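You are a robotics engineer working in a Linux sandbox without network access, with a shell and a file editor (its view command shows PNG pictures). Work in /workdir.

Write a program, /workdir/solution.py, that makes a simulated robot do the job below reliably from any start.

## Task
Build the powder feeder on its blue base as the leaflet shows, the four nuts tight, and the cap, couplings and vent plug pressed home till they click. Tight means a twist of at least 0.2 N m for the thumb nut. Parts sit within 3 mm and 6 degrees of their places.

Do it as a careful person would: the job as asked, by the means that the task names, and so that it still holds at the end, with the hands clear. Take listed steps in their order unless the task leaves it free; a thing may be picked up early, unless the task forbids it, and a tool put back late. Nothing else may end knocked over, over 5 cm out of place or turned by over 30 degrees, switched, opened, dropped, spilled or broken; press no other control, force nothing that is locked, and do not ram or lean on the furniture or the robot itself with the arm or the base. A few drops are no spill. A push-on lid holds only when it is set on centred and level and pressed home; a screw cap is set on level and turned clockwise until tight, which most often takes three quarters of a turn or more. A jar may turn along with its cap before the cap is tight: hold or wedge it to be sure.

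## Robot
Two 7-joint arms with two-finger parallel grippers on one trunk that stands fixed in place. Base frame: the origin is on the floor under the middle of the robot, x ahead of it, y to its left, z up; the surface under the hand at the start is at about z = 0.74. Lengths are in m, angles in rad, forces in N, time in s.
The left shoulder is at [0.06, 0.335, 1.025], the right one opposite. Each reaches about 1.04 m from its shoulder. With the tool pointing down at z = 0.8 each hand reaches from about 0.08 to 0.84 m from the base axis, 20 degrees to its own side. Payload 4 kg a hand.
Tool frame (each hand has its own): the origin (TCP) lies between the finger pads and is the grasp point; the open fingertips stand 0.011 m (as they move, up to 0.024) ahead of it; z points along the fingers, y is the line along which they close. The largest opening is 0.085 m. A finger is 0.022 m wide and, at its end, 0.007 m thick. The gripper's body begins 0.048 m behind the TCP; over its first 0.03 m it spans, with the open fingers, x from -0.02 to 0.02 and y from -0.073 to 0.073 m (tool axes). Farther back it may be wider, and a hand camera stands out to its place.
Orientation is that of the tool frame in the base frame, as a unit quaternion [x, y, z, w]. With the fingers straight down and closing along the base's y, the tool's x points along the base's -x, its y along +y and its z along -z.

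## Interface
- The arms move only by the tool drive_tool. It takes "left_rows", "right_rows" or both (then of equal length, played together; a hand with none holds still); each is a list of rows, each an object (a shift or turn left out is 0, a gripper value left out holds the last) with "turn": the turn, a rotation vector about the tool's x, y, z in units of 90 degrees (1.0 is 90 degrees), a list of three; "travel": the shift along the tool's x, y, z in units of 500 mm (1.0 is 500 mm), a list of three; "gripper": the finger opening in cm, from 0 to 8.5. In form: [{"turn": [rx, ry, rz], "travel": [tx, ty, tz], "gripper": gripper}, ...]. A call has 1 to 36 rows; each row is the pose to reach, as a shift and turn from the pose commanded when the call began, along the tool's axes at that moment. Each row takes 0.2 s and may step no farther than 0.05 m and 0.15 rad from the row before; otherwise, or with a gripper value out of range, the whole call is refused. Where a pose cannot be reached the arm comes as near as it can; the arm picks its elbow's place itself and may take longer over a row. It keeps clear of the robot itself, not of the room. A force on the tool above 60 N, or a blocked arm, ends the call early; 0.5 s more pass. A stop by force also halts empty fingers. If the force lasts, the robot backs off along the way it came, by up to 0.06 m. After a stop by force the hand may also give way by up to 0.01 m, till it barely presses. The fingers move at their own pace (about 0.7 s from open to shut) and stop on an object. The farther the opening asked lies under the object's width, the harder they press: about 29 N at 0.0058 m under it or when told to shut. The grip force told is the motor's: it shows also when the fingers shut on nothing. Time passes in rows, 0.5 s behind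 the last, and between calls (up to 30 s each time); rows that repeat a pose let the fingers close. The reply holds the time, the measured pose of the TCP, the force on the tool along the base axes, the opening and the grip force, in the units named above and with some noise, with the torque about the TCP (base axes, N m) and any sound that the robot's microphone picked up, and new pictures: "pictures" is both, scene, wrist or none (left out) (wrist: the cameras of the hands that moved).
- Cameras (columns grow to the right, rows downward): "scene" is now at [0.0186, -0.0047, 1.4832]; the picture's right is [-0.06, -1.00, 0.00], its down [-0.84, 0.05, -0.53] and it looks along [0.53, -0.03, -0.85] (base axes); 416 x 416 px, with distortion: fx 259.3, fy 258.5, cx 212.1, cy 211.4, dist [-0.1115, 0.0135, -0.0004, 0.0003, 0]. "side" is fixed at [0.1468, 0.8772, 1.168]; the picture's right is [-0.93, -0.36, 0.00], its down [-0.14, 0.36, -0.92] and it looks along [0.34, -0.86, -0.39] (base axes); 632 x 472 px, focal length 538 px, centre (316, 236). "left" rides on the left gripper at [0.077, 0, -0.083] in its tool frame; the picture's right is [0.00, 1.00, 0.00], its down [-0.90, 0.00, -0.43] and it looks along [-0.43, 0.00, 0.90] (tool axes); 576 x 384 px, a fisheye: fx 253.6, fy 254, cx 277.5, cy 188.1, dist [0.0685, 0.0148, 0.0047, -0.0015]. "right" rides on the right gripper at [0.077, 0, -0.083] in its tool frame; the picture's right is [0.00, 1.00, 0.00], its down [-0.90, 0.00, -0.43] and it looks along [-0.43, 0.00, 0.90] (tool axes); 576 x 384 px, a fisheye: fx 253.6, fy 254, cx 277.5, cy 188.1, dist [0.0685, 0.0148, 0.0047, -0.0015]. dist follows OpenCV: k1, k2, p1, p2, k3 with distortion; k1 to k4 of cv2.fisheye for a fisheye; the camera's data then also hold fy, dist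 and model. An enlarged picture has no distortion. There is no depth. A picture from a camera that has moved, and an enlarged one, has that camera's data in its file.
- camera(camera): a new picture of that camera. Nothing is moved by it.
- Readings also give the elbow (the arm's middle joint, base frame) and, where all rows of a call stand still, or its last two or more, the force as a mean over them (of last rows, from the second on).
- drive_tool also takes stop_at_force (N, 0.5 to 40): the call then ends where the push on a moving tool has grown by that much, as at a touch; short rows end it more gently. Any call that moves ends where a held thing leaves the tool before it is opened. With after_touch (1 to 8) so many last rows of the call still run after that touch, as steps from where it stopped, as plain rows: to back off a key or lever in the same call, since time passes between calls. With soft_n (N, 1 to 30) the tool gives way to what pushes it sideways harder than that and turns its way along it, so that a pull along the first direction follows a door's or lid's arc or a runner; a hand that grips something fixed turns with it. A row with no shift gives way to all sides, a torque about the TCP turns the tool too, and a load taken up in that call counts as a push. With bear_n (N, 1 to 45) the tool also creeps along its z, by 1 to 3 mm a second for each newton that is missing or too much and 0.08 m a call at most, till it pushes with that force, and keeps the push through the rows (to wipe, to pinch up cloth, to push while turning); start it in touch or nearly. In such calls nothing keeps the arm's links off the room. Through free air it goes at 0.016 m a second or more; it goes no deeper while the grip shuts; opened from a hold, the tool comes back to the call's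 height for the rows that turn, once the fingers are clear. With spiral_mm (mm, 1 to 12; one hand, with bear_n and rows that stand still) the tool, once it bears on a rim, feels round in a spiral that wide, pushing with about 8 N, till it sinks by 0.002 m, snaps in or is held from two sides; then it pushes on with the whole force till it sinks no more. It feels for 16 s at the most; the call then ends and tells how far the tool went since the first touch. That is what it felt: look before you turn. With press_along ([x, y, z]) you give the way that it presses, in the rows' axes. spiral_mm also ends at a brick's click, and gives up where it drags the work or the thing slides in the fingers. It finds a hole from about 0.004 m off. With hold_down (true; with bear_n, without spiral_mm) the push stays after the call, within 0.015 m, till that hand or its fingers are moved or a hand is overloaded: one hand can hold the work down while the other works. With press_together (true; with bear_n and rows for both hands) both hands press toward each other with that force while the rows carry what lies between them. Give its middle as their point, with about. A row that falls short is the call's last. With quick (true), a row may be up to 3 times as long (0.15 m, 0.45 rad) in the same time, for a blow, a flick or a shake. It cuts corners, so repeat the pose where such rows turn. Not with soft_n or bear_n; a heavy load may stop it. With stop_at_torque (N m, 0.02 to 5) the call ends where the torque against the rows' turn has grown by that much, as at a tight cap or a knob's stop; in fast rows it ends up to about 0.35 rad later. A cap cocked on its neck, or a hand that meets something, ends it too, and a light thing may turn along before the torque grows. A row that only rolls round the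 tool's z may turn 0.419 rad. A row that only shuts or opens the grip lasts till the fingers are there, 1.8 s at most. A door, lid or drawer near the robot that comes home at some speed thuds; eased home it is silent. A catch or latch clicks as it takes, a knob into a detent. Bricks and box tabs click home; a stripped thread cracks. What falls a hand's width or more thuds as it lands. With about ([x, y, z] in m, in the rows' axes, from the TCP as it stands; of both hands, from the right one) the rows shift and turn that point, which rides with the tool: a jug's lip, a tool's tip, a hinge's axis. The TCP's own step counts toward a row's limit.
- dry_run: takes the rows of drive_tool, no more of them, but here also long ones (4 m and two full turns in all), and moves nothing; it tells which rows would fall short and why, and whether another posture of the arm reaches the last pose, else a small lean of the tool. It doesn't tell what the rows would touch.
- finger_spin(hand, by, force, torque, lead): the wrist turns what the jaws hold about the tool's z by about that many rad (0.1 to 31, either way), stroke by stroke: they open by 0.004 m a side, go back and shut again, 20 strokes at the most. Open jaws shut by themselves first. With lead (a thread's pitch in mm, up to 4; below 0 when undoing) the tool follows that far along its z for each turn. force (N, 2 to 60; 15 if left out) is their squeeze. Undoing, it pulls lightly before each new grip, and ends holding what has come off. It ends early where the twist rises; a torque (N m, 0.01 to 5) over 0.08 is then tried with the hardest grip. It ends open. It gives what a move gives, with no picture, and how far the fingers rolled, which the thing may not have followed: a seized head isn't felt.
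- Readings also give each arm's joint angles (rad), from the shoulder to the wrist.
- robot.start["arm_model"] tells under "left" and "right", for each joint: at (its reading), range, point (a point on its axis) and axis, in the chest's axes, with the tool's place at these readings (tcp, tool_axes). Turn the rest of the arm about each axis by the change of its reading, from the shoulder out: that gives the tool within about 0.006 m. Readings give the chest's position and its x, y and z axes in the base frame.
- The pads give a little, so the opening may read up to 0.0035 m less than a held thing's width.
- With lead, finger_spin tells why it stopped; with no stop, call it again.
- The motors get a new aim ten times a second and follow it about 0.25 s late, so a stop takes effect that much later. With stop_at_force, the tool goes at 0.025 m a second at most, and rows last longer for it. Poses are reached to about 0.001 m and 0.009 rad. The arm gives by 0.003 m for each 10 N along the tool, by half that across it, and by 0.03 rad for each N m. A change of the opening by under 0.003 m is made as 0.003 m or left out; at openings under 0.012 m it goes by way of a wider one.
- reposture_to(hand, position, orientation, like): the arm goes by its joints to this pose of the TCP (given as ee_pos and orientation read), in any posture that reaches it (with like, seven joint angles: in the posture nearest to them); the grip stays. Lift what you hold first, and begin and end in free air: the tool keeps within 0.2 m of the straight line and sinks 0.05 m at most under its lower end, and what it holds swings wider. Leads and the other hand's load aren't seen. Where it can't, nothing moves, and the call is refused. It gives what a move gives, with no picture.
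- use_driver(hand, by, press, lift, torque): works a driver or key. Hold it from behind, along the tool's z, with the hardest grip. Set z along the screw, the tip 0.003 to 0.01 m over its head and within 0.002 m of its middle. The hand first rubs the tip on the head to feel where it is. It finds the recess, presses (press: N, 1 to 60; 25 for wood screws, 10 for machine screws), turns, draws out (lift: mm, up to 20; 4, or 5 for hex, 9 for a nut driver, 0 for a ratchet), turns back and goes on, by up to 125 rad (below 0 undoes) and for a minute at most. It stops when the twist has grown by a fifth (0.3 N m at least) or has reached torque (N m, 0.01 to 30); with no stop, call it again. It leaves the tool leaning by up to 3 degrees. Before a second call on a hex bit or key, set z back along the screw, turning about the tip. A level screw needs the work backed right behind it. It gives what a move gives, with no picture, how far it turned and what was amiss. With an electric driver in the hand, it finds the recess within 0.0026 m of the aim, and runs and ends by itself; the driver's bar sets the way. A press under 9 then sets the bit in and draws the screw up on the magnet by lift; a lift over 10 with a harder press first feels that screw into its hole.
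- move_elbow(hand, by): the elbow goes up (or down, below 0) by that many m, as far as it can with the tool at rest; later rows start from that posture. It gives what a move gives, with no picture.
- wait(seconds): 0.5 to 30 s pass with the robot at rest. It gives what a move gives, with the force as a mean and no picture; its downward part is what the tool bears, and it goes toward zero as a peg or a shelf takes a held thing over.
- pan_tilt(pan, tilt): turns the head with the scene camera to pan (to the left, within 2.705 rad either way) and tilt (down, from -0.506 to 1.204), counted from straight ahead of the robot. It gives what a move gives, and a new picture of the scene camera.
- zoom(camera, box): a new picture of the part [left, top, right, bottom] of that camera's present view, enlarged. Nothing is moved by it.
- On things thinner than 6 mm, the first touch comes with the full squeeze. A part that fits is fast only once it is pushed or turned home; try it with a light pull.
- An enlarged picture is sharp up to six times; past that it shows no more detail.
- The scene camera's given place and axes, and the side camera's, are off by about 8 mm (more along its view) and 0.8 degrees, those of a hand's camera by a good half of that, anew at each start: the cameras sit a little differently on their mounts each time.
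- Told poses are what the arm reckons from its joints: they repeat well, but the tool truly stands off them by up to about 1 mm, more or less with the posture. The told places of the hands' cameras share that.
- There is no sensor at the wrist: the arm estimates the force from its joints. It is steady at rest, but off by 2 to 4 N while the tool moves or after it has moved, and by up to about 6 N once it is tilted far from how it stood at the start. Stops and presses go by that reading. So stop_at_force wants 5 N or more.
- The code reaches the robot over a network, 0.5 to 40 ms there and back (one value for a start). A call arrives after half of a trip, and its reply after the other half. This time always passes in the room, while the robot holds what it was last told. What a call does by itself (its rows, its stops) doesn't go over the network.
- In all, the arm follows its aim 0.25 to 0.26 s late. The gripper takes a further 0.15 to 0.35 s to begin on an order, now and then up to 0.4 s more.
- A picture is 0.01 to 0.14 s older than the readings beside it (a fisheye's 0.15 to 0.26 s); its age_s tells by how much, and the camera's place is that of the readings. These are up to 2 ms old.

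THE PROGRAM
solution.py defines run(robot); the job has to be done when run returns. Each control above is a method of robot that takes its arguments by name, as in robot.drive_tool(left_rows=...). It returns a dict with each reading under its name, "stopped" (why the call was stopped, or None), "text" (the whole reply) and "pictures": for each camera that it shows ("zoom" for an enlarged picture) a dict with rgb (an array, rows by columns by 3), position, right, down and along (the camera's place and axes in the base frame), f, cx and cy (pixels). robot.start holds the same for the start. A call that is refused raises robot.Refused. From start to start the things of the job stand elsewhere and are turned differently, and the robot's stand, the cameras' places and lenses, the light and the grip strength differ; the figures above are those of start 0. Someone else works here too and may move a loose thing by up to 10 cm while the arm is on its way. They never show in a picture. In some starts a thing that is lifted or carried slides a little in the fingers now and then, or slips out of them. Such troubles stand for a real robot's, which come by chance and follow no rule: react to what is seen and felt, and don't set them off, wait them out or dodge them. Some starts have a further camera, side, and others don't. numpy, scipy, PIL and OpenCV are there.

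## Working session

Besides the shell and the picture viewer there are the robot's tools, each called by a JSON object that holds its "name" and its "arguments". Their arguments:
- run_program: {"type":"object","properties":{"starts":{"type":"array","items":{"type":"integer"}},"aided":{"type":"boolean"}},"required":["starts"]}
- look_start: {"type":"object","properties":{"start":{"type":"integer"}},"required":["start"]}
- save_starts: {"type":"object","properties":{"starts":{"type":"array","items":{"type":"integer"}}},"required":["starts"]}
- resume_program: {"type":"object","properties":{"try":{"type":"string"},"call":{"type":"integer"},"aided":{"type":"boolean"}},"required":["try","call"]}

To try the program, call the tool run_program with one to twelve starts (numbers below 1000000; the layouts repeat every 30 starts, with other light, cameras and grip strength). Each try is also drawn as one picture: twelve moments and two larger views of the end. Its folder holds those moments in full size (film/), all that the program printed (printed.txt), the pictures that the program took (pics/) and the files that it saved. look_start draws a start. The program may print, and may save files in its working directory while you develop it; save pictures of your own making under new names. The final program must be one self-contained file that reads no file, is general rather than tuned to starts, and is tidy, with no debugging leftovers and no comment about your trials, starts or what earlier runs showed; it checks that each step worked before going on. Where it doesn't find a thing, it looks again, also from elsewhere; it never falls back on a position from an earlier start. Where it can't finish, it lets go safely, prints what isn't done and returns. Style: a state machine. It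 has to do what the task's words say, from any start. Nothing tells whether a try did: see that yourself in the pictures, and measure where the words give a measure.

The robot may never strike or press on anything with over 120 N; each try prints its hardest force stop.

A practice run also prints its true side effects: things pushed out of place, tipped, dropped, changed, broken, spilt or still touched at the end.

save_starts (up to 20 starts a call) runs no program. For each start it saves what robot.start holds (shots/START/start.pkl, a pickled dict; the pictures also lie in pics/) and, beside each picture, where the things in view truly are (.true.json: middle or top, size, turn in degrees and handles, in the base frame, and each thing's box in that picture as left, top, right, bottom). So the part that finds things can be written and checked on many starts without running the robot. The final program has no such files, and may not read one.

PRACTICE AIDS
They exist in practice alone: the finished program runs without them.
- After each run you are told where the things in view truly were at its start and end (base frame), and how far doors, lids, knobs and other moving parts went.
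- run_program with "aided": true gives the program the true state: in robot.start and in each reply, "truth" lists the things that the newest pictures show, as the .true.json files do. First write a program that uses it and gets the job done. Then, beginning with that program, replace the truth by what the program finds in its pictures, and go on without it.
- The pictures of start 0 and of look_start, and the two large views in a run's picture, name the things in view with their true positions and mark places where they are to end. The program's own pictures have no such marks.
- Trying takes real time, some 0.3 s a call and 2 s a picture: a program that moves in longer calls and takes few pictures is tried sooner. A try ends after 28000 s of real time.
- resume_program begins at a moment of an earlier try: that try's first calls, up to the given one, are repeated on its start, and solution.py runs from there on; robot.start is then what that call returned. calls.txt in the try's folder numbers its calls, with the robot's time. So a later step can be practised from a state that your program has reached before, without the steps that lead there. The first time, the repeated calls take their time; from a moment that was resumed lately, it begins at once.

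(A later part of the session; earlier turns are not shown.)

```bash
cd /workdir && cat src/40_arm.py src/50_planner.py
```

```text
# ---------------------------------------------------------------------------
# Arms
# ---------------------------------------------------------------------------

DOWN = frame(axes=np.diag([-1.0, 1.0, -1.0]))
UPPER_ARM, FOREARM = 420.8, 314.5
NEAREST, FARTHEST = 265.0, 731.0
ROW_SHIFT, ROW_TURN, ROWS_PER_CALL = 36.0, 0.13, 34
TOUCH = 10.0


def pointing_down(position, yaw=0.0, tilt=0.0):
    """A tool pose with the camera toward the yaw; a tilt above 0 lifts the camera's side."""
    return level(position, yaw + math.pi) @ DOWN @ turn_y(tilt)


def straightened(pose, share=1.0):
    """A tool pose with that share of its lean taken out."""
    lean = rotvec(swing(pose[:3, 2], -Z))
    return frame(place(pose), (turn(share * lean) @ pose)[:3, :3])


def between(start, end, step=ROW_SHIFT, extra_roll=0.0):
    """Poses from start (left out) to end: the tool's axis swings the short way while it rolls."""
    lean = rotvec(swing(start[:3, 2], end[:3, 2]))
    roll = heading(inverse(turn(lean) @ frame(axes=start[:3, :3])) @ end) + extra_roll
    travel = place(end) - place(start)
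    count = max(1, math.ceil(np.linalg.norm(travel) / step),
                math.ceil(math.hypot(np.linalg.norm(lean), roll) / ROW_TURN))
    return [frame(place(start) + t * travel, (turn(t * lean) @ start @ turn_z(t * roll))[:3, :3])
            for t in np.arange(1, count + 1) / count]


class Arm:
    """One arm with its hand and camera."""

    def __init__(self, robot, side):
        self.robot, self.side = robot, side
        self.outward = 1 if side == "left" else -1
        chest = frame(1000 * np.array(robot.start["chest position"]), np.array(robot.start["chest axes"]).T)
        self.shoulder = apply(chest, 1000 * np.array(robot.start["arm_model"][side]["point"][1]))
        self.parked = pointing_down((300, self.outward * 560, 1060), self.outward * 30 * DEG)
        self.mount, self.mount_support, self.wood = TOLD_MOUNT, 0.0, None
        self.load, self.clicked = None, False
        self.note(robot.start)
        self.aim = self.pose
        self.lens = View(robot.start["pictures"][side])
        self.camera_offset = place(self.lens.tool) - place(self.pose)

    def note(self, reply):
        def reading(name):
            return np.array(reply[f"{self.side}_{name}"], float)

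        self.pose = frame(1000 * reading("ee_pos"), Rotation.from_quat(reading("orientation")).as_matrix())
        self.opening = 1000 * float(reading("grip_width"))
        self.force, self.elbow = reading("wrist_force"), 1000 * reading("elbow")
        self.roll = self.outward * reading("joint angles")[6]
        self.clicked |= any(sound in str(reply.get("heard")) for sound in ("snap", "click"))
        self.stopped, self.still = reply["stopped"], False

    # What the arm can do

    def to_wrist(self, pose):
        return pose[..., :3, 3] - WRIST_BEHIND * pose[..., :3, 2] - self.shoulder

    def swivel(self):
        """How far the elbow is swung outward from its highest place."""
        ahead = unit(self.to_wrist(self.pose))
        left, upper = unit(np.cross(Z, ahead)), self.elbow - self.shoulder
        return math.atan2(self.outward * left @ upper, np.cross(ahead, left) @ upper)

    def wrist_joints(self, pose, swivel=15 * DEG):
        """The forearm's twist, the wrist's bend and the hand's roll for tool poses."""
        axis, to_wrist = pose[..., :3, 2], self.to_wrist(pose)
        distance = np.linalg.norm(to_wrist, axis=-1, keepdims=True)
        ahead = to_wrist / distance
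        along = np.clip((UPPER_ARM ** 2 - FOREARM ** 2 + distance ** 2) / (2 * distance), 0, UPPER_ARM)
        left = unit(np.cross(Z, ahead))
        up = math.cos(swivel) * np.cross(ahead, left) + math.sin(swivel) * self.outward * left
        forearm = unit(to_wrist - along * ahead - np.sqrt(UPPER_ARM ** 2 - along ** 2) * up)
        hinge = unit(np.cross(forearm, axis))
        return (np.arccos(np.clip(dot(hinge, np.cross(up, ahead)), -1, 1)),
                np.arccos(np.clip(dot(forearm, axis), -1, 1)),
                np.arctan2(-dot(hinge, pose[..., :3, 0]), -dot(hinge, pose[..., :3, 1])))

    def strain(self, pose):
        """0 for easy tool poses, rising to 1 where the arm's range ends."""
        to_wrist = self.to_wrist(pose)
        distance = np.linalg.norm(to_wrist, axis=-1)
        twist, bend, roll = self.wrist_joints(pose)
        return np.max([0 * distance, 1 + (distance - FARTHEST) / 70, 1 + (NEAREST - distance) / 120,
                       (280 - np.linalg.norm(to_wrist[..., :2], axis=-1)) / 150,
                       (-self.outward * to_wrist[..., 1] - 480) / 200,
                       (twist - 1.2) / 0.9, (bend - 1.55) / 0.42, (0.85 - bend) / 0.5,
                       (np.abs(roll) - 1.6) / 1.1], axis=0)

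    def effort(self, pose):
        """The cost of tool poses; infinite for those out of range."""
        strain = self.strain(pose)
        return np.where(strain <= 1, 4 * strain ** 3 + 0.03 * self.wrist_joints(pose)[2] ** 2, np.inf)

    def within_reach(self, pose):
        to_wrist = self.to_wrist(pose)
        distance = np.linalg.norm(to_wrist)
        return frame(to_wrist * (np.clip(distance, NEAREST, FARTHEST + 1) / distance - 1)) @ pose

    # Motion

    def miss(self, pose):
        return apart(self.pose, pose)

    def drive(self, path, opening=None, **options):
        """Runs along poses that lie one row apart. True unless a call was stopped."""
        while path:
            origin = self.pose
            if self.miss(self.aim) < 2.5:
                lag = inverse(self.pose) @ self.aim
                origin = self.pose @ frame(place(lag) / 2) @ turn(rotvec(lag) / 2)
            rows = []
            for pose in path[:ROWS_PER_CALL]:
                change = inverse(origin) @ pose
                rotation = rotvec(change)
                if np.linalg.norm(rotation) > 2.9:
                    break
                rows.append({"travel": (place(change) / 500).tolist(), "turn": (rotation / (90 * DEG)).tolist()})
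            if opening is not None:
                rows[0]["gripper"] = min(opening, WIDEST) / 10
            self.aim, path = path[len(rows) - 1], path[len(rows):]
            self.note(self.robot.drive_tool(**{f"{self.side}_rows": rows}, **options))
            if self.stopped or path and self.miss(self.aim) > 15:
                self.aim = self.pose
                return False
            if path:
                path = between(self.pose, path[0]) + path[1:]
        return True

    def move(self, pose, step=ROW_SHIFT, **options):
        return self.drive(between(self.pose, self.within_reach(pose), step), **options)

    def creep(self, pose):
        """Moves gently; False where the hand met something on the way."""
        return self.move(pose, 3.0, stop_at_force=TOUCH)

    def stay(self, rows, **options):
        self.note(self.robot.drive_tool(**{f"{self.side}_rows": rows}, **options))

    def set_opening(self, opening):
        self.stay([{"gripper": min(opening, WIDEST) / 10}])

    def press(self, force, seconds=2.4, **options):
        """Bears straight down with a force."""
        self.stay([{"travel": [0, 0, 0]}] * round(seconds / 0.2), bear_n=force,
                  press_along=(-self.pose[2, :3]).tolist(), **options)
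        self.aim = self.pose

    def spin(self, angle, **options):
        """Turns what the fingers hold, stroke by stroke; gives how far they rolled."""
        reply = self.robot.finger_spin(hand=self.side, by=float(angle), **options)
        self.note(reply)
        self.aim = self.pose
        return float(reply.get("fingers rolled", 0.0))

    def lift_elbow(self):
        self.note(self.robot.move_elbow(hand=self.side, by=0.3))
        self.aim = self.pose

    # Sight

    def look(self, point, radius, past_load=True):
        """A list with an enlarged picture of a ball around a point; empty if the camera does not face it."""
        if not self.still:
            self.note(self.robot.wait(seconds=0.5))
            self.still = True
        local = apply(inverse(self.pose @ self.mount), point)
        middle = self.lens.image_of(local)
        if local[2] < 20 or not self.lens.contains(middle, -20):
            return []
        half = np.clip(self.lens.focal[0] * math.atan2(radius, np.linalg.norm(local)), 44, 150)
        middle = np.clip(middle, half, self.lens.size - half)
        box = np.concatenate([middle - half, middle + half]).round().astype(int).tolist()
        picture = dict(self.robot.zoom(camera=self.side, box=box)["pictures"]["zoom"])
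        self.camera_offset += 0.3 * (place(View(picture).tool) - place(self.pose) - self.camera_offset)
        picture["position"] = np.array(picture["position"]) - self.camera_offset / 1000
        riders = [(finger_shadow(self.opening), np.eye(4)), *([self.load] if self.load and past_load else [])]
        return [View(picture, self.mount, riders, self.wood)]

    def calibrate(self):
        """Finds how the camera sits on the hand from pictures of the finger pads, and keeps the best fit."""
        shots = []
        for opening in (50, 28, WIDEST):
            self.set_opening(opening)
            view, = self.look(apply(self.pose, Z * (fingertip(opening) - 20)), opening / 2 + 22)
            view.riders = []
            view.set_mount(TOLD_MOUNT)
            shots.append((view, Model([PadEdges(self.opening)])))
        view, pads = shots[0]
        grid = lattice(10, 1, (X, Y, Z))
        found = grid[scan(pads, [view.tool], [view], grid, 1.2).argmax()]
        mount = frame(-found @ view.tool[:3, :3]) @ TOLD_MOUNT
        spread, total = np.array([5, 5, 5, 0.015, 0.015, 0.015]), np.zeros(6)
        for reach in (2, 1.5, 1, 0.7, 0.5, 0.4, 0.3):
            rows, offsets, weights = [], [], []
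            for view, pads in shots:
                view.set_mount(mount)
                outline = Outline(view, pads, view.tool)
                pixels = max(reach * outline.scale, 1.5)
                offset, weight = outline.offsets(pixels)
                axes = np.kron(np.eye(2), view.tool[:3, :3]) * spread
                rows.append(-outline.slopes(view.eye) @ axes / pixels)
                offsets.append(offset / pixels)
                weights.append(weight)
            change = robust_step(np.vstack(rows), np.concatenate(offsets), np.concatenate(weights), total)
            total += change
            mount = moved(mount, change * spread)
        fit = min(support(pads, view.tool, [view]) for view, pads in shots)
        if fit > self.mount_support:
            self.mount, self.mount_support = mount, fit


# ---------------------------------------------------------------------------
# Planning
# ---------------------------------------------------------------------------


class Setback(Exception):
    """A step did not go as it should."""


class Finish(enum.Enum):
    """What is done with a part once it is on its seat."""

    PARK = enum.auto()
    SET = enum.auto()
    CLICK = enum.auto()
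    RUN_DOWN = enum.auto()
    SCREW = enum.auto()


STEEPEST = {Finish.PARK: 71 * DEG, Finish.SET: 46 * DEG, Finish.CLICK: 36 * DEG}
TILTS = np.array([0, 10, -10, 18, -18, 25, -25, 30, -30, 37, -37, 45, -45, 55, 65]) * DEG
BITE, SKIM, SOCKET_DROP = 8.0, 1.5, 4.0
HOVER, BERTH, IN_VIEW = 14.0, 14.0, 25.0
HOP_COST = 3.0


@dataclass(frozen=True, eq=False)
class Seat:
    """A place for a part, on a receiver or else on the table.

    The part sinks into it by entry, rests on the spot as rest tells, and is let go drop above it.
    """

    receiver: Thing
    spot: np.ndarray
    entry: float
    finish: Finish
    rest: np.ndarray = field(default_factory=frame)
    drop: float = 0.0

    @property
    def pose(self):
        return (self.spot if self.receiver is None else self.receiver.pose @ self.spot) @ self.rest

    @property
    def goal(self):
        return raised(self.pose, self.drop)

    @property
    def mouth(self):
        return place(self.goal) + self.entry * Z

    def spun(self, angle):
        return replace(self, spot=self.spot @ turn_z(angle))


@dataclass(frozen=True, eq=False)
class Hold:
    """A part at the pose start between the fingers; held is its pose in the tool's frame."""

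    width: float
    start: np.ndarray
    held: np.ndarray
    cost: float = 0.0


@dataclass(frozen=True, eq=False)
class Hop:
    """One arm's taking of a thing and putting it on a seat."""

    cost: float
    arm: Arm = None
    thing: Thing = None
    hold: Hold = None
    seat: Seat = None

    @property
    def take(self):
        return self.thing.pose @ inverse(self.hold.held)

    @property
    def put(self):
        return self.seat.goal @ inverse(self.hold.held)


def cheapest(hops):
    return min(hops, key=lambda hop: hop.cost, default=Hop(math.inf))


def grip_lines(kind, pose):
    """Each grip, the part's pose to go with it, its line's pose, and how far its two touches lie aside."""
    for grip in kind.grips:
        spun = pose @ turn_z(grip.spin)
        yield grip, pose if kind.turns else spun, spun @ shift(0, grip.offset, grip.height), 0.0
    if abs(pose[2, 2]) > 0.7:
        return
    points = apply(pose, kind.model.corners)
    for yaw in np.arange(0, 180, 15) * DEG:
        local = apply(turn_z(-yaw), points)
        near, far = (local[side * local[:, 1] > (side * local[:, 1]).max() - 0.5].mean(0) for side in (-1, 1))
        width, aside = local[:, 1].max() - local[:, 1].min(), np.linalg.norm((far - near)[::2])
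        for offset in (0, -4, 4, -8, 8) if width < WIDEST - 10 and aside < 0.4 * width else ():
            line = turn_z(yaw) @ frame((near + far) / 2 + offset * X)
            yield Grip(width, 0, 0, rough=True), pose, line, aside / 2 + abs(offset)


def holds(kind, pose, seat):
    """The ways to hold a part that keep the fingertips clear where it is and on the seat."""
    for grip, start, line, aside in grip_lines(kind, pose):
        closing, up_there = line[:3, 1], start[:3, :3] @ seat.rest[2, :3]
        if max(abs(closing[2]), abs(closing @ up_there)) > 0.15:
            continue
        if grip.rough and (seat.receiver or up_there[2] < 0.95):
            continue
        points, tip = apply(start, kind.model.corners), fingertip(grip.width)
        floors = [(up, place(start) @ up + grip.floor - drop if start[:3, 2] @ up > 0.9
                   else (points @ up).min() + SKIM) for up, drop in ((up_there, seat.drop), (Z, 0.0))]
        for side, tilt in itertools.product((-90 * DEG, 90 * DEG), TILTS):
            tool = pointing_down(place(line), math.atan2(closing[1], closing[0]) + side, tilt) @ shift(z=BITE - tip)
            for up, floor in floors:
                lowest = (apply(tool, [(-PAD_WIDTH / 2, 0, tip), (PAD_WIDTH / 2, 0, tip)]) @ up).min()
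                tool = frame(up * max(floor - lowest, 0)) @ tool
            x, _, z = apply(inverse(tool), place(line))
            bite = min(tip - z, PAD_WIDTH / 2 - abs(x) - aside)
            if bite > -1 and tool[:3, 2] @ up_there < 0:
                weak = (max(3 - bite, 0) / 2.5) ** 2 * (3 if seat.finish is Finish.CLICK else 1)
                cost = weak + 0.5 * tilt ** 2 + 2 * grip.rough
                yield Hold(grip.width, start, inverse(tool) @ start, cost)


def gap_to(model, pose, points):
    """How near a shape comes to points, as far as it matters."""
    local = apply(inverse(pose), points)
    near = np.all((local > model.low - IN_VIEW) & (local < model.high + IN_VIEW), axis=1)
    return model.distance(local[near]).min(initial=IN_VIEW)


class Planner:
    """Plans grips and ways among the things on the table, but for the one at hand."""

    def __init__(self, world, arms, shunned, thing=None):
        self.world, self.arms, self.shunned, self.thing = world, arms, shunned, thing
        self.shapes, self.cloud = world.shapes(thing), world.cloud(thing)
        self.costs = {}

    # Room

    def room_at_work(self, tool, opening):
        """The room around a hand whose fingertips skim what they work on."""
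        hand = hand_model(round(opening))
        corners = apply(tool, hand.corners)
        beside = self.cloud[self.cloud[:, 2] > corners[:, 2].min() - 0.5]
        return min(gap_to(hand, tool, beside), corners[hand.corners[:, 2] < -40, 2].min() - TABLE_Z - 2,
                   self.world.extent[1][0] - corners[:, 0].max())

    def room_on_way(self, arm, tool, opening):
        """The room around a hand and its load."""
        room = IN_VIEW
        for model, pose in [(hand_model(round(opening)), np.eye(4)), *([arm.load] if arm.load else [])]:
            corners = apply(tool @ pose, model.corners)
            near = self.cloud[self.cloud[:, 2] > corners[:, 2].min() - IN_VIEW]
            room = min(room, gap_to(model, tool @ pose, near), corners[:, 2].min() - TABLE_Z,
                       self.world.extent[1][0] - corners[:, 0].max() + BERTH)
        return room

    def opening_for(self, tool, width):
        """The opening that shares the room between the part and its neighbours."""
        return width + 2 * max((2, 3.5, 5, 7), key=lambda gap: min(gap, self.room_at_work(tool, width + 2 * gap)))

    def share_hidden(self, arm, tool, point, but=None):
        """How much of a point's surroundings other things hide from the camera."""
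        shapes = [shape for shape in self.shapes if but is None or shape[1] is not but.pose]
        return hidden(place(tool @ arm.mount), circle(point + 2 * Z, 12, 10, fewest=8)[0], shapes).mean()

    def hindrance(self, arm, tool, width, point, but=None):
        """The cost of working at a pose: for lack of room or sight, and for earlier failures."""
        key = (arm.side, round(width), *np.round(tool[:3, 3]), *np.round(20 * tool[:3, :3]).ravel())
        if key not in self.costs:
            room = self.room_at_work(tool, width + 4)
            self.costs[key] = math.inf if room < 0.8 else (
                (max(12 - room, 0) / 6) ** 2 + 2 * self.share_hidden(arm, raised(tool, 25), point, but)
                + sum(1.5 for other, pose in self.shunned if other is arm and apart(pose, tool) < 50))
        return self.costs[key]

    # Hops

    def hop(self, pose, seat, bound=math.inf, in_hand=None):
        """The cheapest hop of the thing from a pose, or from the hand, to a seat."""
        kind, best = self.thing.kind, Hop(bound)
        arms, options = ([in_hand.arm], [in_hand.hold]) if in_hand else (self.arms, list(holds(kind, pose, seat)))
        if not options:
            return Hop(math.inf)
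        turns = kind.turns if seat.receiver and kind.turns else 24
        seats = [seat.spun(2 * math.pi * k / turns) for k in range(turns)]
        grasps = np.array([inverse(hold.held) for hold in options])
        takes = np.array([hold.start for hold in options]) @ grasps
        puts = np.array([seat.goal for seat in seats]) @ grasps[:, None]
        tilt = np.arccos(np.clip(-puts[..., 2, 2], -1, 1))
        tilt_cost = np.where(tilt < STEEPEST.get(seat.finish, 6 * DEG) + 5 * DEG * bool(in_hand),
                             (0.8 if seat.finish is Finish.PARK else 2.5) * tilt ** 2, np.inf)
        costs = np.array([tilt_cost + arm.effort(puts) + 0.1 * (arm.miss(arm.parked) < 20) for arm in arms])
        if not in_hand:
            costs += np.array([arm.effort(takes) + [hold.cost for hold in options] for arm in arms])[..., None]
        middle = apply(pose, kind.model.middle)
        for a, h, s in zip(*np.unravel_index(np.argsort(costs, axis=None), costs.shape)):
            cost, width = costs[a, h, s], options[h].width
            if cost >= best.cost:
                break
            cost += 0 if in_hand else self.hindrance(arms[a], takes[h], width, middle)
            if cost < best.cost:
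                cost += self.hindrance(arms[a], puts[h, s], width, seats[s].mouth, seat.receiver)
            if cost < best.cost:
                best = Hop(cost, arms[a], self.thing, options[h], seats[s])
        return best if best.arm else Hop(math.inf)

    def free_spots(self):
        """Places on the table with room for the thing, where both arms reach well."""
        free = self.world.table
        cells = np.round((self.cloud[:, :2] - GROUND[0, 0, :2]) / CELL).astype(int)
        free[tuple(np.clip(cells, 0, np.array(free.shape) - 1).T)] = False
        spare = CELL * ndimage.distance_transform_edt(free) - self.thing.kind.model.radius
        inland = CELL * ndimage.distance_transform_edt(self.world.table)
        worth = (2 * np.minimum(spare, 55) + np.minimum(inland, 130)
                 - np.linalg.norm((GROUND[..., :2] - (440, 0)) * (0.7, 0.5), axis=2))
        worth[spare < 12] = -np.inf
        spots = []
        while len(spots) < 7 and worth.max() > -np.inf:
            spots.append(GROUND[np.unravel_index(worth.argmax(), worth.shape)].astype(float))
            worth[np.linalg.norm(GROUND - spots[-1], axis=2) < 90] = -np.inf
        return spots

    def stopovers(self, pose):
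        """Seats on which the thing can wait for a new grip; none on which it rests less well."""
        kind, rack = self.thing.kind, self.world.rack
        taken = [thing.middle for thing in self.world.things if thing.loose and thing is not self.thing]
        seats = [Seat(rack, socket, RACK_TOP - socket[2, 3] - SOCKET_DROP, Finish.PARK, drop=SOCKET_DROP)
                 for socket, spot in zip(kind.sockets, self.world.sockets(kind))
                 if all(np.linalg.norm((middle - place(spot))[:2]) > 25 for middle in taken)]
        rests = [rest for rest in kind.rests[kind.tippy:] if rest[2, 2] > max(pose[2, 2], -0.5) - 0.4]
        return seats + [Seat(None, level(spot), 3.0, Finish.PARK, rest) for rest in rests for spot in self.free_spots]

    def way(self, pose, seat, hops, bound=math.inf, in_hand=None):
        """The first hop of the cheapest way to a seat, with the cost of the whole way."""
        best = self.hop(pose, seat, bound, in_hand)
        for stopover in self.stopovers(pose) if hops > 1 else ():
            left = min(best.cost, bound) - HOP_COST
            first = self.hop(pose, stopover, left, in_hand) if left > 0 else Hop(math.inf)
            if first.arm:
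                rest = self.way(first.seat.pose, seat, hops - 1, left - first.cost)
                best = cheapest([best, replace(first, cost=first.cost + HOP_COST + rest.cost)])
        return best

    def aside(self, in_hand=None):
        """The cheapest hop that takes the thing to any stopover."""
        best = Hop(math.inf)
        for stopover in self.stopovers(self.thing.pose):
            best = cheapest([best, self.hop(self.thing.pose, stopover, best.cost, in_hand)])
        return best

    # Ways through the air

    def lookout(self, spot):
        """The arm and pose for a wide look at a spot of the table; None if there is none."""
        options = []
        for arm, (tilt, ahead), height in itertools.product(self.arms, ((10 * DEG, -22), (28 * DEG, 150)), (405, 470)):
            axes = pointing_down((0, 0, 0), 0, tilt)
            pose = frame((spot[0] - ahead, spot[1], TABLE_Z + height) - apply(axes, place(TOLD_MOUNT))) @ axes
            cost = arm.effort(pose) + tilt + height / 100 + bool(arm.load) + 0.3 * (arm.outward * spot[1] < 0)
            if cost < math.inf and self.room_on_way(arm, pose, WIDEST) > BERTH:
                options.append((cost, arm, pose))
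        return min(options, key=lambda option: option[0])[1:] if options else None

    def viewpoint(self, arm, tool, point, opening, but=None):
        """A pose from which the camera sees a point from another side than from the tool's pose."""
        sight, options = point - place(tool @ arm.mount), []
        for share, spin, distance in itertools.product((0, 0.5, 1), np.arange(-150, 181, 30) * DEG,
                                                       (165, 195, 230, 280, 340)):
            axes = frame(axes=(turn_z(spin) @ straightened(tool, share))[:3, :3])
            pose = frame(point - apply(axes, place(arm.mount) + distance * Z)) @ axes
            parallax = angle_between(axes[:3, 2], sight)
            options.append((0.4 * share + 0.6 * abs(spin) + distance / 120 + max(0.5 - parallax, 0) * 10, pose))
        poses = np.array([pose for _, pose in options])
        costs = np.array([cost for cost, _ in options]) + 0.5 * arm.effort(poses)
        best, least = None, math.inf
        for cost, pose in sorted(zip(costs, poses), key=lambda option: option[0]):
            if cost < least and self.room_on_way(arm, pose, opening) > BERTH + 2:
                cost += 3 * self.share_hidden(arm, pose, point, but)
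                if cost < least:
                    best, least = pose, cost
        if best is None:
            raise Setback("there is no place to look from")
        return best

    def route(self, arm, goal, opening):
        """The lowest free way to a pose: up, across and down."""
        start, goal = arm.pose, arm.within_reach(goal)
        needs = [min(BERTH, self.room_on_way(arm, end, opening) - 2.5) for end in (start, goal)]
        for height, share in itertools.product((0, 25, 55, 90, 130, 180, 240, 310), (0, 1)):
            z = height + min(start[2, 3], goal[2, 3])
            ends = [raised(end, max(z - end[2, 3], 0)) for end in (start, goal)]
            up, down = (self.leg(arm, a, b) for a, b in ((start, ends[0]), (ends[1], goal)))
            across = self.crossing(arm, ends[0], ends[1], share)
            if arm.strain(np.array(across)).max() < max(1.1, arm.strain(np.array(ends)).max() + 0.1) and all(
                    self.room_on_way(arm, pose, opening) >= need
                    for poses, need in ((across[:-1], BERTH), (up, needs[0]), (across[-1:] + down, needs[1]))
                    for pose in poses):
                path = up + up[-1:] + across + across[-1:] * bool(down) + down
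                return [pose for a, b in zip([start, *path], path) for pose in between(a, b, ROW_SHIFT + 8)]
        raise Setback("there is no free way for the hand")

    @staticmethod
    def leg(arm, start, end):
        return [arm.within_reach(pose) for pose in between(start, end)] if apart(start, end) > 1 else []

    @staticmethod
    def crossing(arm, start, end, share):
        """A way that keeps the hand's roll within its range, with that share of the lean taken out."""
        a, b = straightened(start, share), straightened(end, share)
        paths = [between(start, a)[:-1] + between(a, b, extra_roll=extra)[:-1] + between(b, end)
                 for extra in (0, -2 * math.pi, 2 * math.pi)]

        def overrun(path):
            rolls = arm.wrist_joints(np.array([arm.pose, *path]))[2]
            return abs(np.unwrap([arm.roll, *rolls])[-1] - rolls[-1])

        return [arm.within_reach(pose) for pose in min(paths, key=overrun)]
```

```bash
cd /workdir && cat src/60_job.py
```

```text
# ---------------------------------------------------------------------------
# The job
# ---------------------------------------------------------------------------


@dataclass(frozen=True)
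class Step:
    """A part, what takes it, its place there, how far it sinks in, and how it is finished."""

    part: str
    receiver: str
    spot: tuple
    entry: float
    finish: Finish = Finish.SET


def nut_step(corner, finish=Finish.SCREW):
    return Step("nut", "base", (*CORNERS[corner], 92), 15, finish)


# The first nut is only run down, since alone it would lever the cover up; a second round tightens all four.
STEPS = (
    Step("glide ring", "base", (0, 0, 35), 38),
    Step("disc", "base", (0, 0, 45), 28),
    Step("cap", "base", (0, 0, 64.4), 8.6, Finish.CLICK),
    Step("chamber ring", "base", (0, 0, 30), 22),
    Step("cover", "base", (0, 0, 82), 25),
    nut_step(0, Finish.RUN_DOWN),
    *[nut_step(corner) for corner in (1, 2, 3, 0, 2, 3, 1)],
    Step("black shoe", "cover", (36, -4, -31), 41),
    Step("white shoe", "cover", (-36, -4, -31), 41),
    Step("yellow coupling", "cover", (17, -44, 1), 9, Finish.CLICK),
    Step("green coupling", "cover", (-17, -44, 1), 9, Finish.CLICK),
    Step("funnel", "cover", (0, 30, 14), 18),
    Step("stirrer", "funnel", (0, 0, 3), 53),
    Step("sight tube", "funnel", (0, 0, 46), 30),
    Step("sieve", "sight tube", (0, 0, 46), 10),
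    Step("lid", "sieve", (0, 0, 12), 8),
    Step("vent plug", "lid", (0, 0, 11), 9, Finish.CLICK),
)

SURVEY_SPOTS = ((408, -430), (408, -140), (790, -140), (790, -430), (408, 470), (408, 160), (790, 160), (790, 470))
MORE_SPOTS = tuple(itertools.product((330, 600, 830), (-570, -285, 10, 315, 620)))
SEEN = 0.36
SEAT_TOLERANCE, LEAN_TOLERANCE = 2.2, 4 * DEG
PITCH, THREAD_START, NUT_TORQUE = 1.25, 7.3, 0.35
SETBACKS_PER_STEP = 9


class State(enum.Enum):
    SURVEY = enum.auto()
    CHOOSE = enum.auto()
    SEARCH = enum.auto()
    INSPECT = enum.auto()
    PICK = enum.auto()
    ALIGN = enum.auto()
    INSERT = enum.auto()
    PRESS = enum.auto()
    SCREW = enum.auto()
    RELEASE = enum.auto()
    VERIFY = enum.auto()
    RECOVER = enum.auto()
    PUT_AWAY = enum.auto()
    FINISH = enum.auto()
    DONE = enum.auto()


class Job:
    """The state machine. Each state is a method that returns the next state."""

    def __init__(self, robot):
        self.robot, self.world = robot, World()
        self.arms = [Arm(robot, side) for side in ("left", "right")]
        self.steps = list(STEPS)
        self.arm = self.hop = None
        self.views, self.shunned = [], []
        self.setbacks = self.searches = 0
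        self.surveyed = self.home = self.regrip = self.giving_up = False

    def run(self):
        state = State.SURVEY
        while state is not State.DONE:
            try:
                state = getattr(self, state.name.lower())()
            except (Setback, self.robot.Refused) as trouble:
                print(f"Setback in {state.name.lower()}: {trouble}")
                self.setbacks += 1
                state = State.RECOVER if self.setbacks < SETBACKS_PER_STEP + 3 else State.FINISH

    # States

    def survey(self):
        """Calibrates the hand cameras and finds everything on the table."""
        seen = []
        for spot in SURVEY_SPOTS:
            views = self.visit(spot)
            if views:
                seen.append((self.arm, views))
                if self.arm.mount_support < 0.85:
                    self.arm.calibrate()
        for arm in self.arms:
            own = [view for other, views in seen if other is arm for view in views]
            if not own:
                raise Setback(f"the {arm.side} hand saw nothing")
            arm.wood = wood_tint(own)
            for view in own:
                view.wood = arm.wood
                view.set_mount(arm.mount)
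        stations = [Station(views) for _, views in seen]
        self.world.extent, self.world.leaflet = table_extent(stations), find_leaflet(stations)
        self.world.find_missing(stations, PLAUSIBLE)
        self.surveyed = True
        return State.SEARCH if self.world.missing() else State.CHOOSE

    def choose(self):
        """Plans the next hop of the first step that is not done."""
        if not self.steps:
            return State.FINISH
        step, world = self.steps[0], self.world
        kind = KINDS[step.part]
        seat = Seat(world.named(step.receiver), frame(step.spot), step.entry, step.finish)
        loose = [thing for thing in world.things if thing.kind is kind and thing.loose]
        self.home = False
        if seat.receiver.lost:
            return State.SEARCH
        if self.holding():
            planner, hop = self.planner(self.hop.thing), Hop(math.inf)
            if self.hop.thing.kind is kind and not self.regrip:
                hop = planner.way(self.hop.thing.pose, seat, 2, in_hand=self.hop)
            return self.adopt(hop if hop.arm else planner.aside(self.hop), State.ALIGN)
        if fitted := world.fitted_at(kind, seat.pose):
            return self.adopt(self.planner(fitted).hop(seat.pose, seat), State.ALIGN)
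        if not loose:
            return State.SEARCH
        return self.adopt(self.first_hop(loose, seat), State.INSPECT)

    def search(self):
        """Looks for what is missing: first where it was last seen, then from ever farther places."""
        world = self.world
        hints = [thing.middle[:2] for thing in world.missing() if thing.pose is not None]
        others = sorted(MORE_SPOTS + SURVEY_SPOTS,
                        key=lambda spot: np.linalg.norm(spot - hints[0]) if hints else 0)
        least = PLAUSIBLE if self.searches else LIKELY
        self.searches += 1
        for spot in hints + others:
            if views := self.visit(spot):
                station = Station(views)
                world.review(station)
                world.find_missing([station], least)
            if not world.missing():
                self.searches = 0
                return State.CHOOSE
        if self.searches > 2:
            self.setbacks = SETBACKS_PER_STEP
        raise Setback("not found: " + ", ".join(thing.kind.name for thing in world.missing()))

    def inspect(self):
        """Takes a close look at the part that is to be picked."""
        hop, arm, thing = self.hop, self.arm, self.hop.thing
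        opening = min(hop.hold.width + 14, WIDEST)
        self.go(arm, self.planner().viewpoint(arm, hop.take, thing.middle, opening, thing), opening)
        self.views = self.look_at(thing, self.grip_point())
        yaws = np.arange(-24, 25, 3) * DEG if thing.kind.turns or not thing.upright else [0]
        pose = self.fit(thing, self.views, lattice(6, 0.75), yaws)
        station, known = Station(self.views[:1]), self.world.shapes(thing)
        find = station.judge(thing.kind, pose, known)
        if find.score < CERTAIN:
            other = station.follow(thing.kind, thing.middle, thing.heights[0], known)
            find = other if other.score > find.score + 0.1 else find
        if find.score < PLAUSIBLE:
            self.world.lose(thing)
            raise Setback(f"the {thing.kind.name} is not where it was")
        self.world.found(thing, find.pose)
        return State.PICK if apart(find.pose, hop.hold.start) < 35 else State.CHOOSE

    def pick(self):
        hop, arm, thing = self.hop, self.arm, self.hop.thing
        model, width = thing.kind.model, hop.hold.width
        opening = self.planner(thing).opening_for(hop.take, width)
        depth = thing.heights[1] - apply(hop.take, finger_shadow(width).corners)[:, 2].min()
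        self.go(arm, raised(hop.take, depth + HOVER), opening)
        if not self.confirm(thing, self.grip_point()):
            raise Setback(f"the {thing.kind.name} has moved")
        if arm.miss(raised(hop.take, depth + HOVER)) > 4:
            arm.move(raised(hop.take, depth + HOVER))
        if self.sink(hop.take, (depth + 3, 0)) > 2.5:
            self.shunned.append((arm, hop.take))
            raise Setback(f"the fingers met something at the {thing.kind.name}")
        arm.set_opening(0)
        views = arm.look(thing.middle, model.radius + 6)
        held = inverse(views[0].tool) @ thing.pose
        held[1, 3] = hop.hold.held[1, 3]
        others = self.world.shapes(thing)
        pose = polish(model, views[0].tool @ held, views, (1, 1, 0, 0, 0, thing.yaw_play), others)
        if not max(width - 4.5, 1) < arm.opening < width + 2.5:
            self.shunned.append((arm, hop.take))
            arm.set_opening(opening)
            raise Setback(f"the fingers did not close on the {thing.kind.name}")
        thing.held = True
        self.note_load(inverse(views[0].tool) @ pose)
        arm.move(raised(arm.pose, 35), step=12)
        self.check_load()
        return State.ALIGN

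    def align(self):
        """Measures the receiver from two sides and the part in the hand, and ends over the seat."""
        arm, seat = self.arm, self.hop.seat
        opening = None if arm.load else min(self.hop.hold.width + 10, WIDEST)
        if seat.receiver:
            self.go(arm, self.planner().viewpoint(arm, self.hover(), seat.mouth, opening or arm.opening,
                                                  seat.receiver), opening)
            self.views = self.look_at(seat.receiver, seat.mouth)
            yaws = np.arange(-3, 3.1, 1) * DEG if seat.receiver.kind.turns else [0]
            pose = self.fit(seat.receiver, self.views, lattice(6, 0.75), yaws)
            if support(seat.receiver.kind.model, pose, self.views, self.world.shapes(seat.receiver)) < SEEN:
                self.world.lose(seat.receiver)
                raise Setback(f"the {seat.receiver.kind.name} is not where it was")
            self.world.found(seat.receiver, pose)
        self.go(arm, self.hover(), opening)
        if arm.load and self.measure_load() > 5:
            return State.CHOOSE
        if seat.receiver and not self.confirm(seat.receiver, seat.mouth):
            self.shunned.append((arm, self.hop.put))
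            raise Setback(f"the {seat.receiver.kind.name} is not seen well")
        if arm.load:
            return State.INSERT
        return State.PRESS if seat.finish is Finish.CLICK else State.SCREW

    def insert(self):
        """Lowers the part into its seat, feeling for the hole if it does not go in."""
        arm, seat = self.arm, self.hop.seat
        enough = {Finish.PARK: 3.0, Finish.SET: 1.8, Finish.CLICK: seat.entry - 3.5}.get(seat.finish, THREAD_START + 2)
        end = {Finish.PARK: -1.5, Finish.SET: -1.0, Finish.CLICK: 0.0}.get(seat.finish, THREAD_START - 1)
        arm.clicked = False
        left = self.sink(self.hop.put, (seat.entry + 7, seat.entry + 4, seat.entry + 1.5, end))
        if left > enough:
            self.measure_load()
            left = self.sink(self.hop.put, (end,))
        if enough < left < seat.entry + 2 and seat.receiver:
            arm.press(12, spiral_mm=3)
            left = arm.pose[2, 3] - self.hop.put[2, 3]
        self.check_load()
        if left > enough:
            self.shunned.append((arm, self.hop.put))
            self.regrip = self.setbacks % 3 == 2
            raise Setback(f"the {self.hop.thing.kind.name} stays {left:.0f} mm above its seat")
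        if seat.finish in (Finish.SCREW, Finish.RUN_DOWN):
            self.let_go(raised(seat.pose, THREAD_START))
            return State.SCREW
        return State.PRESS if seat.finish is Finish.CLICK else State.RELEASE

    def press(self):
        """Presses the part home: in the grip, or with the shut fingertips if that did not do."""
        arm, thing = self.arm, self.hop.thing
        if not arm.load:
            arm.set_opening(0)
            tip = apply(arm.pose, (np.clip(-40 * arm.pose[2, 0], -8, 8), 0, fingertip(0)))
            top = apply(thing.pose, Z * thing.kind.model.high[2])
            self.sink(frame(top - tip) @ arm.pose, (HOVER, 0))
        for force in (22, 32) if arm.load else (28, 40):
            if not arm.clicked:
                arm.press(force)
        self.home = arm.clicked or not arm.load
        return State.RELEASE

    def screw(self):
        """Turns a nut down its stud, and on till it is tight unless it is only to be run down."""
        arm, thing, seat = self.arm, self.hop.thing, self.hop.seat
        tight = False
        for _ in range(9):
            height = self.measure_nut()
            self.home = height < 1.4 if seat.finish is Finish.RUN_DOWN else tight and height < SEAT_TOLERANCE
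            if self.home:
                return State.RELEASE
            grip = frame(place(thing.pose) + Z * (3.5 + fingertip(NUT.high[0] * 2)), straightened(arm.pose)[:3, :3])
            self.sink(grip, (0,))
            if tight:
                arm.spin(-4, lead=-PITCH, force=30, torque=NUT_TORQUE + 0.2)
                arm.set_opening(40)
            elif seat.finish is Finish.RUN_DOWN:
                arm.spin(min((height - 0.7) / PITCH * 2 * math.pi, 20), lead=PITCH, force=15, torque=0.2)
            else:
                arm.spin(20, lead=PITCH, force=15 if height > 1 else 30, torque=NUT_TORQUE)
            tight = not tight and "torque asked" in (arm.stopped or "")
            thing.fitted = True
        raise Setback("a nut does not come tight")

    def release(self):
        arm, thing = self.arm, self.hop.thing
        if arm.load:
            self.let_go(self.hop.seat.pose)
        depth = thing.heights[1] - apply(arm.pose, finger_shadow(arm.opening).corners)[:, 2].min()
        arm.move(raised(arm.pose, max(depth, 0) + HOVER + 4), step=12)
        return State.CHOOSE if self.hop.seat.finish is Finish.PARK else State.VERIFY

    def verify(self):
        """Checks that the part sits in its place, from a second place if need be."""
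        arm, thing, seat = self.arm, self.hop.thing, self.hop.seat
        model, others = thing.kind.model, self.world.shapes(thing)
        views, heights = [], Z * np.arange(-2, seat.entry + 2, 0.5)[:, None]
        for second in (False, True):
            if second:
                self.go(arm, self.planner().viewpoint(arm, arm.pose, thing.middle, arm.opening, thing))
            views += arm.look(thing.middle, model.radius + 8)
            pose = refit(model, seat.pose, views, heights, (0.4, 0.4, 1, 0.02, 0.02, thing.yaw_play), others)
            seen = support(model, pose, views, others) > SEEN
            off = np.linalg.norm(place(pose) - place(seat.pose))
            seated = seen and off < SEAT_TOLERANCE and angle_between(pose[:3, 2], Z) < LEAN_TOLERANCE
            if seated:
                break
        thing.pose, thing.lost = seat.pose if seated else pose, not seen
        thing.fitted = seated or seen and seat.finish is not Finish.SET and off < seat.entry - 3
        if not seated:
            raise Setback(f"the {thing.kind.name} does not sit in its place")
        if not self.home and seat.finish is not Finish.SET:
            raise Setback(f"the {thing.kind.name} has not clicked")
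        self.steps.pop(0)
        self.setbacks, self.shunned = 0, []
        return State.CHOOSE

    def recover(self):
        """Lifts the hand clear, then tries again or gives up."""
        if self.arm:
            depth = self.hover()[2, 3] - self.arm.pose[2, 3] if self.hop and self.near_seat() else 0
            self.arm.move(raised(self.arm.pose, max(depth, 30)), step=12)
            self.check_load()
        if self.setbacks >= SETBACKS_PER_STEP:
            return State.PUT_AWAY if self.holding() else State.FINISH
        return State.CHOOSE if self.surveyed else State.SURVEY

    def put_away(self):
        """Sets down what the hand holds."""
        self.adopt(self.planner(self.hop.thing).aside(self.hop), None)
        self.go(self.arm, self.hover())
        self.sink(self.hop.put, (-1.5,))
        self.release()
        return State.FINISH

    def finish(self):
        for arm in self.arms:
            try:
                if arm.load:
                    self.arm = arm
                    self.sink(raised(arm.pose, TABLE_Z - arm.pose[2, 3]), (0,))
                    self.let_go(arm.pose @ arm.load[1])
                self.travel(arm, arm.parked)
            except (Setback, self.robot.Refused) as trouble:
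                print(f"The {arm.side} hand stays where it is: {trouble}")
        undone = dict.fromkeys(step.part for step in self.steps)
        print("Not done: " + ", ".join(undone) if undone else "The feeder is built.")
        return State.DONE

    # Planning

    def planner(self, thing=None):
        return Planner(self.world, self.arms, self.shunned, thing)

    def first_hop(self, things, seat):
        """The first hop toward a seat; it clears away whatever lies on the part or hems it in."""
        best = Hop(math.inf)
        for hops in (1, 2, 3):
            for thing in things if hops < 3 or not best.arm else ():
                extra = HOP_COST * bool(self.world.burden(thing))
                hop = self.planner(thing).way(thing.pose, seat, hops, best.cost - extra)
                best = cheapest([best, replace(hop, cost=hop.cost + extra)])
        if best.arm:
            burden = self.world.burden(best.thing)
            return self.planner(burden).aside() if burden else best
        neighbours = [other for other in self.world.things if other.loose and other is not things[0]]
        neighbours.sort(key=lambda other: np.linalg.norm(other.middle - things[0].middle) - other.kind.model.radius)
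        return cheapest([self.planner(other).aside() for other in neighbours[:1]])

    def adopt(self, hop, state):
        if not hop.arm:
            self.shunned = []
            raise Setback("there is no grip for the part")
        self.hop, self.arm = hop, hop.arm
        if state is State.INSPECT:
            hop.thing.pose = hop.hold.start
        return state

    def holding(self):
        return any(arm.load for arm in self.arms)

    def hover(self):
        return raised(self.hop.put, self.hop.seat.entry + HOVER)

    def near_seat(self):
        return np.linalg.norm((place(self.arm.pose) - place(self.hop.put))[:2]) < 15

    def grip_point(self):
        return apply(self.hop.take, Z * (fingertip(self.hop.hold.width) - BITE))

    # Moving

    def go(self, arm, goal, opening=None):
        """Takes one hand to a pose, with the other one parked."""
        for other in self.arms:
            if other is not arm and other.miss(other.parked) > 20:
                self.travel(other, other.parked)
        self.travel(arm, goal, opening)

    def travel(self, arm, goal, opening=None):
        goal = arm.within_reach(goal)
        for attempt in range(3):
            if attempt == 2 or abs(arm.swivel() - 15 * DEG) > 40 * DEG:
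                arm.lift_elbow()
            arm.drive(self.planner().route(arm, goal, max(opening or 0, arm.opening)), opening)
            self.check_load()
            if arm.stopped:
                raise Setback(f"the {arm.side} arm was stopped: {arm.stopped}")
            if arm.miss(goal) < 4:
                return
        self.shunned.append((arm, goal))
        raise Setback(f"the {arm.side} arm does not reach its goal")

    def sink(self, goal, heights):
        """Lowers the hand gently through heights above a pose; gives how far above it the hand ends."""
        for height in heights:
            if not self.arm.creep(raised(goal, height)):
                break
        return self.arm.pose[2, 3] - goal[2, 3]

    def note_load(self, held):
        """Records the pose of the part in the hand."""
        self.hop = replace(self.hop, hold=replace(self.hop.hold, held=held))
        self.hop.arm.load = self.hop.thing.kind.model, held

    def check_load(self):
        for arm in self.arms:
            if arm.load and arm.opening < max(self.hop.hold.width - 5, 1):
                thing = self.hop.thing
                thing.pose, thing.held, thing.lost, arm.load = arm.pose @ arm.load[1], False, True, None
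                raise Setback(f"the {thing.kind.name} slipped out of the fingers")

    def let_go(self, pose):
        arm, thing = self.arm, self.hop.thing
        arm.set_opening(self.planner(thing).opening_for(arm.pose, self.hop.hold.width))
        thing.pose, thing.held, arm.load, self.regrip = pose, False, None, False

    # Measuring

    def visit(self, spot):
        """Four views that cover the table around a spot."""
        lookout = self.planner().lookout(spot)
        if lookout is None:
            return []
        self.arm, pose = lookout
        self.go(self.arm, pose, None if self.arm.load else WIDEST)
        return [view for dx, dy in itertools.product((-107, 107), (-100, 100))
                for view in self.arm.look((spot[0] + dx, spot[1] + dy, TABLE_Z), 140)]

    def look_at(self, thing, point):
        """A view of a whole thing and, of a large one, a closer view around a point."""
        radius = thing.kind.model.radius
        return self.arm.look(thing.middle, radius + 10) + (self.arm.look(point, 34) if radius > 45 else [])

    def fit(self, thing, views, grid, yaws=(0,)):
        lean = 0.0 if thing.upright else 0.04
        return refit(thing.kind.model, thing.pose, views, grid, (2, 2, 2, lean, lean, thing.yaw_play),
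                     self.world.shapes(thing), [Z * yaw for yaw in yaws])

    def confirm(self, thing, point):
        """Takes a thing's pose from the earlier views and new ones; False if they do not agree."""
        sight = unit(point - self.views[0].eye)
        views = self.look_at(thing, point)
        for reach in (4, 30):
            pose = self.fit(thing, self.views + views, lattice(reach, 0.6, [sight]))
            if support(thing.kind.model, pose, views, self.world.shapes(thing)) > SEEN:
                self.world.found(thing, pose)
                return True
        return False

    def measure_load(self):
        """Finds the part's pose in the hand; gives how far it has slid."""
        arm, thing, held = self.arm, self.hop.thing, self.hop.hold.held
        model = thing.kind.model
        views = arm.look(apply(arm.pose @ held, model.middle), model.radius + 10, past_load=False)
        tool = views[0].tool
        axes, across = tool[:3, :3], unit(np.cross(tool[:3, 1], Z))
        steady = polish(model, tool @ held, views, (0.3, 0.3, 0.1, 0.002, 0.02, 0.02 * bool(thing.kind.turns)),
                        axes=axes)
        slid = refit(model, tool @ held, views, lattice((8, 9), 0.8, (across, Z)) - 7 * Z,
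                     (1, 0.3, 1, 0.002, 0.05, 0.02 * bool(thing.kind.turns)),
                     turns=axes[:, 1] * np.arange(-20, 21, 4)[:, None] * DEG, axes=axes)
        steadiness, slide = support(model, steady, views), support(model, slid, views)
        if max(steadiness, slide) < SEEN - 0.06 and self.hop.seat.finish is not Finish.PARK:
            self.regrip = True
            raise Setback(f"the {thing.kind.name} does not sit well in the hand")
        self.note_load(inverse(tool) @ (slid if slide > steadiness + 0.12 else steady))
        return apart(held, self.hop.hold.held)

    def measure_nut(self):
        """How high the nut stands over the cover."""
        thing, cover, seat = self.hop.thing, self.world.cover, self.hop.seat
        views = self.arm.look(place(seat.pose) + 10 * Z, 32)
        beside = polish(COVER, cover.pose, views, (1, 1, 0, 0, 0, 0), self.world.shapes(cover))
        start, others = frame(place(beside) - place(cover.pose)) @ seat.pose, self.world.shapes(thing)
        pose = refit(NUT, start, views, Z * np.arange(-4, 17, 0.5)[:, None], (0.15, 0.15, 1, 0, 0, 0), others)
        if support(NUT, pose, views, others) < SEEN - 0.06:
            if not thing.fitted:
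                self.world.lose(thing)
            raise Setback("the nut is not seen on its stud")
        thing.pose = raised(seat.pose, pose[2, 3] - start[2, 3])
        return pose[2, 3] - start[2, 3]


def run(robot):
    Job(robot).run()
```

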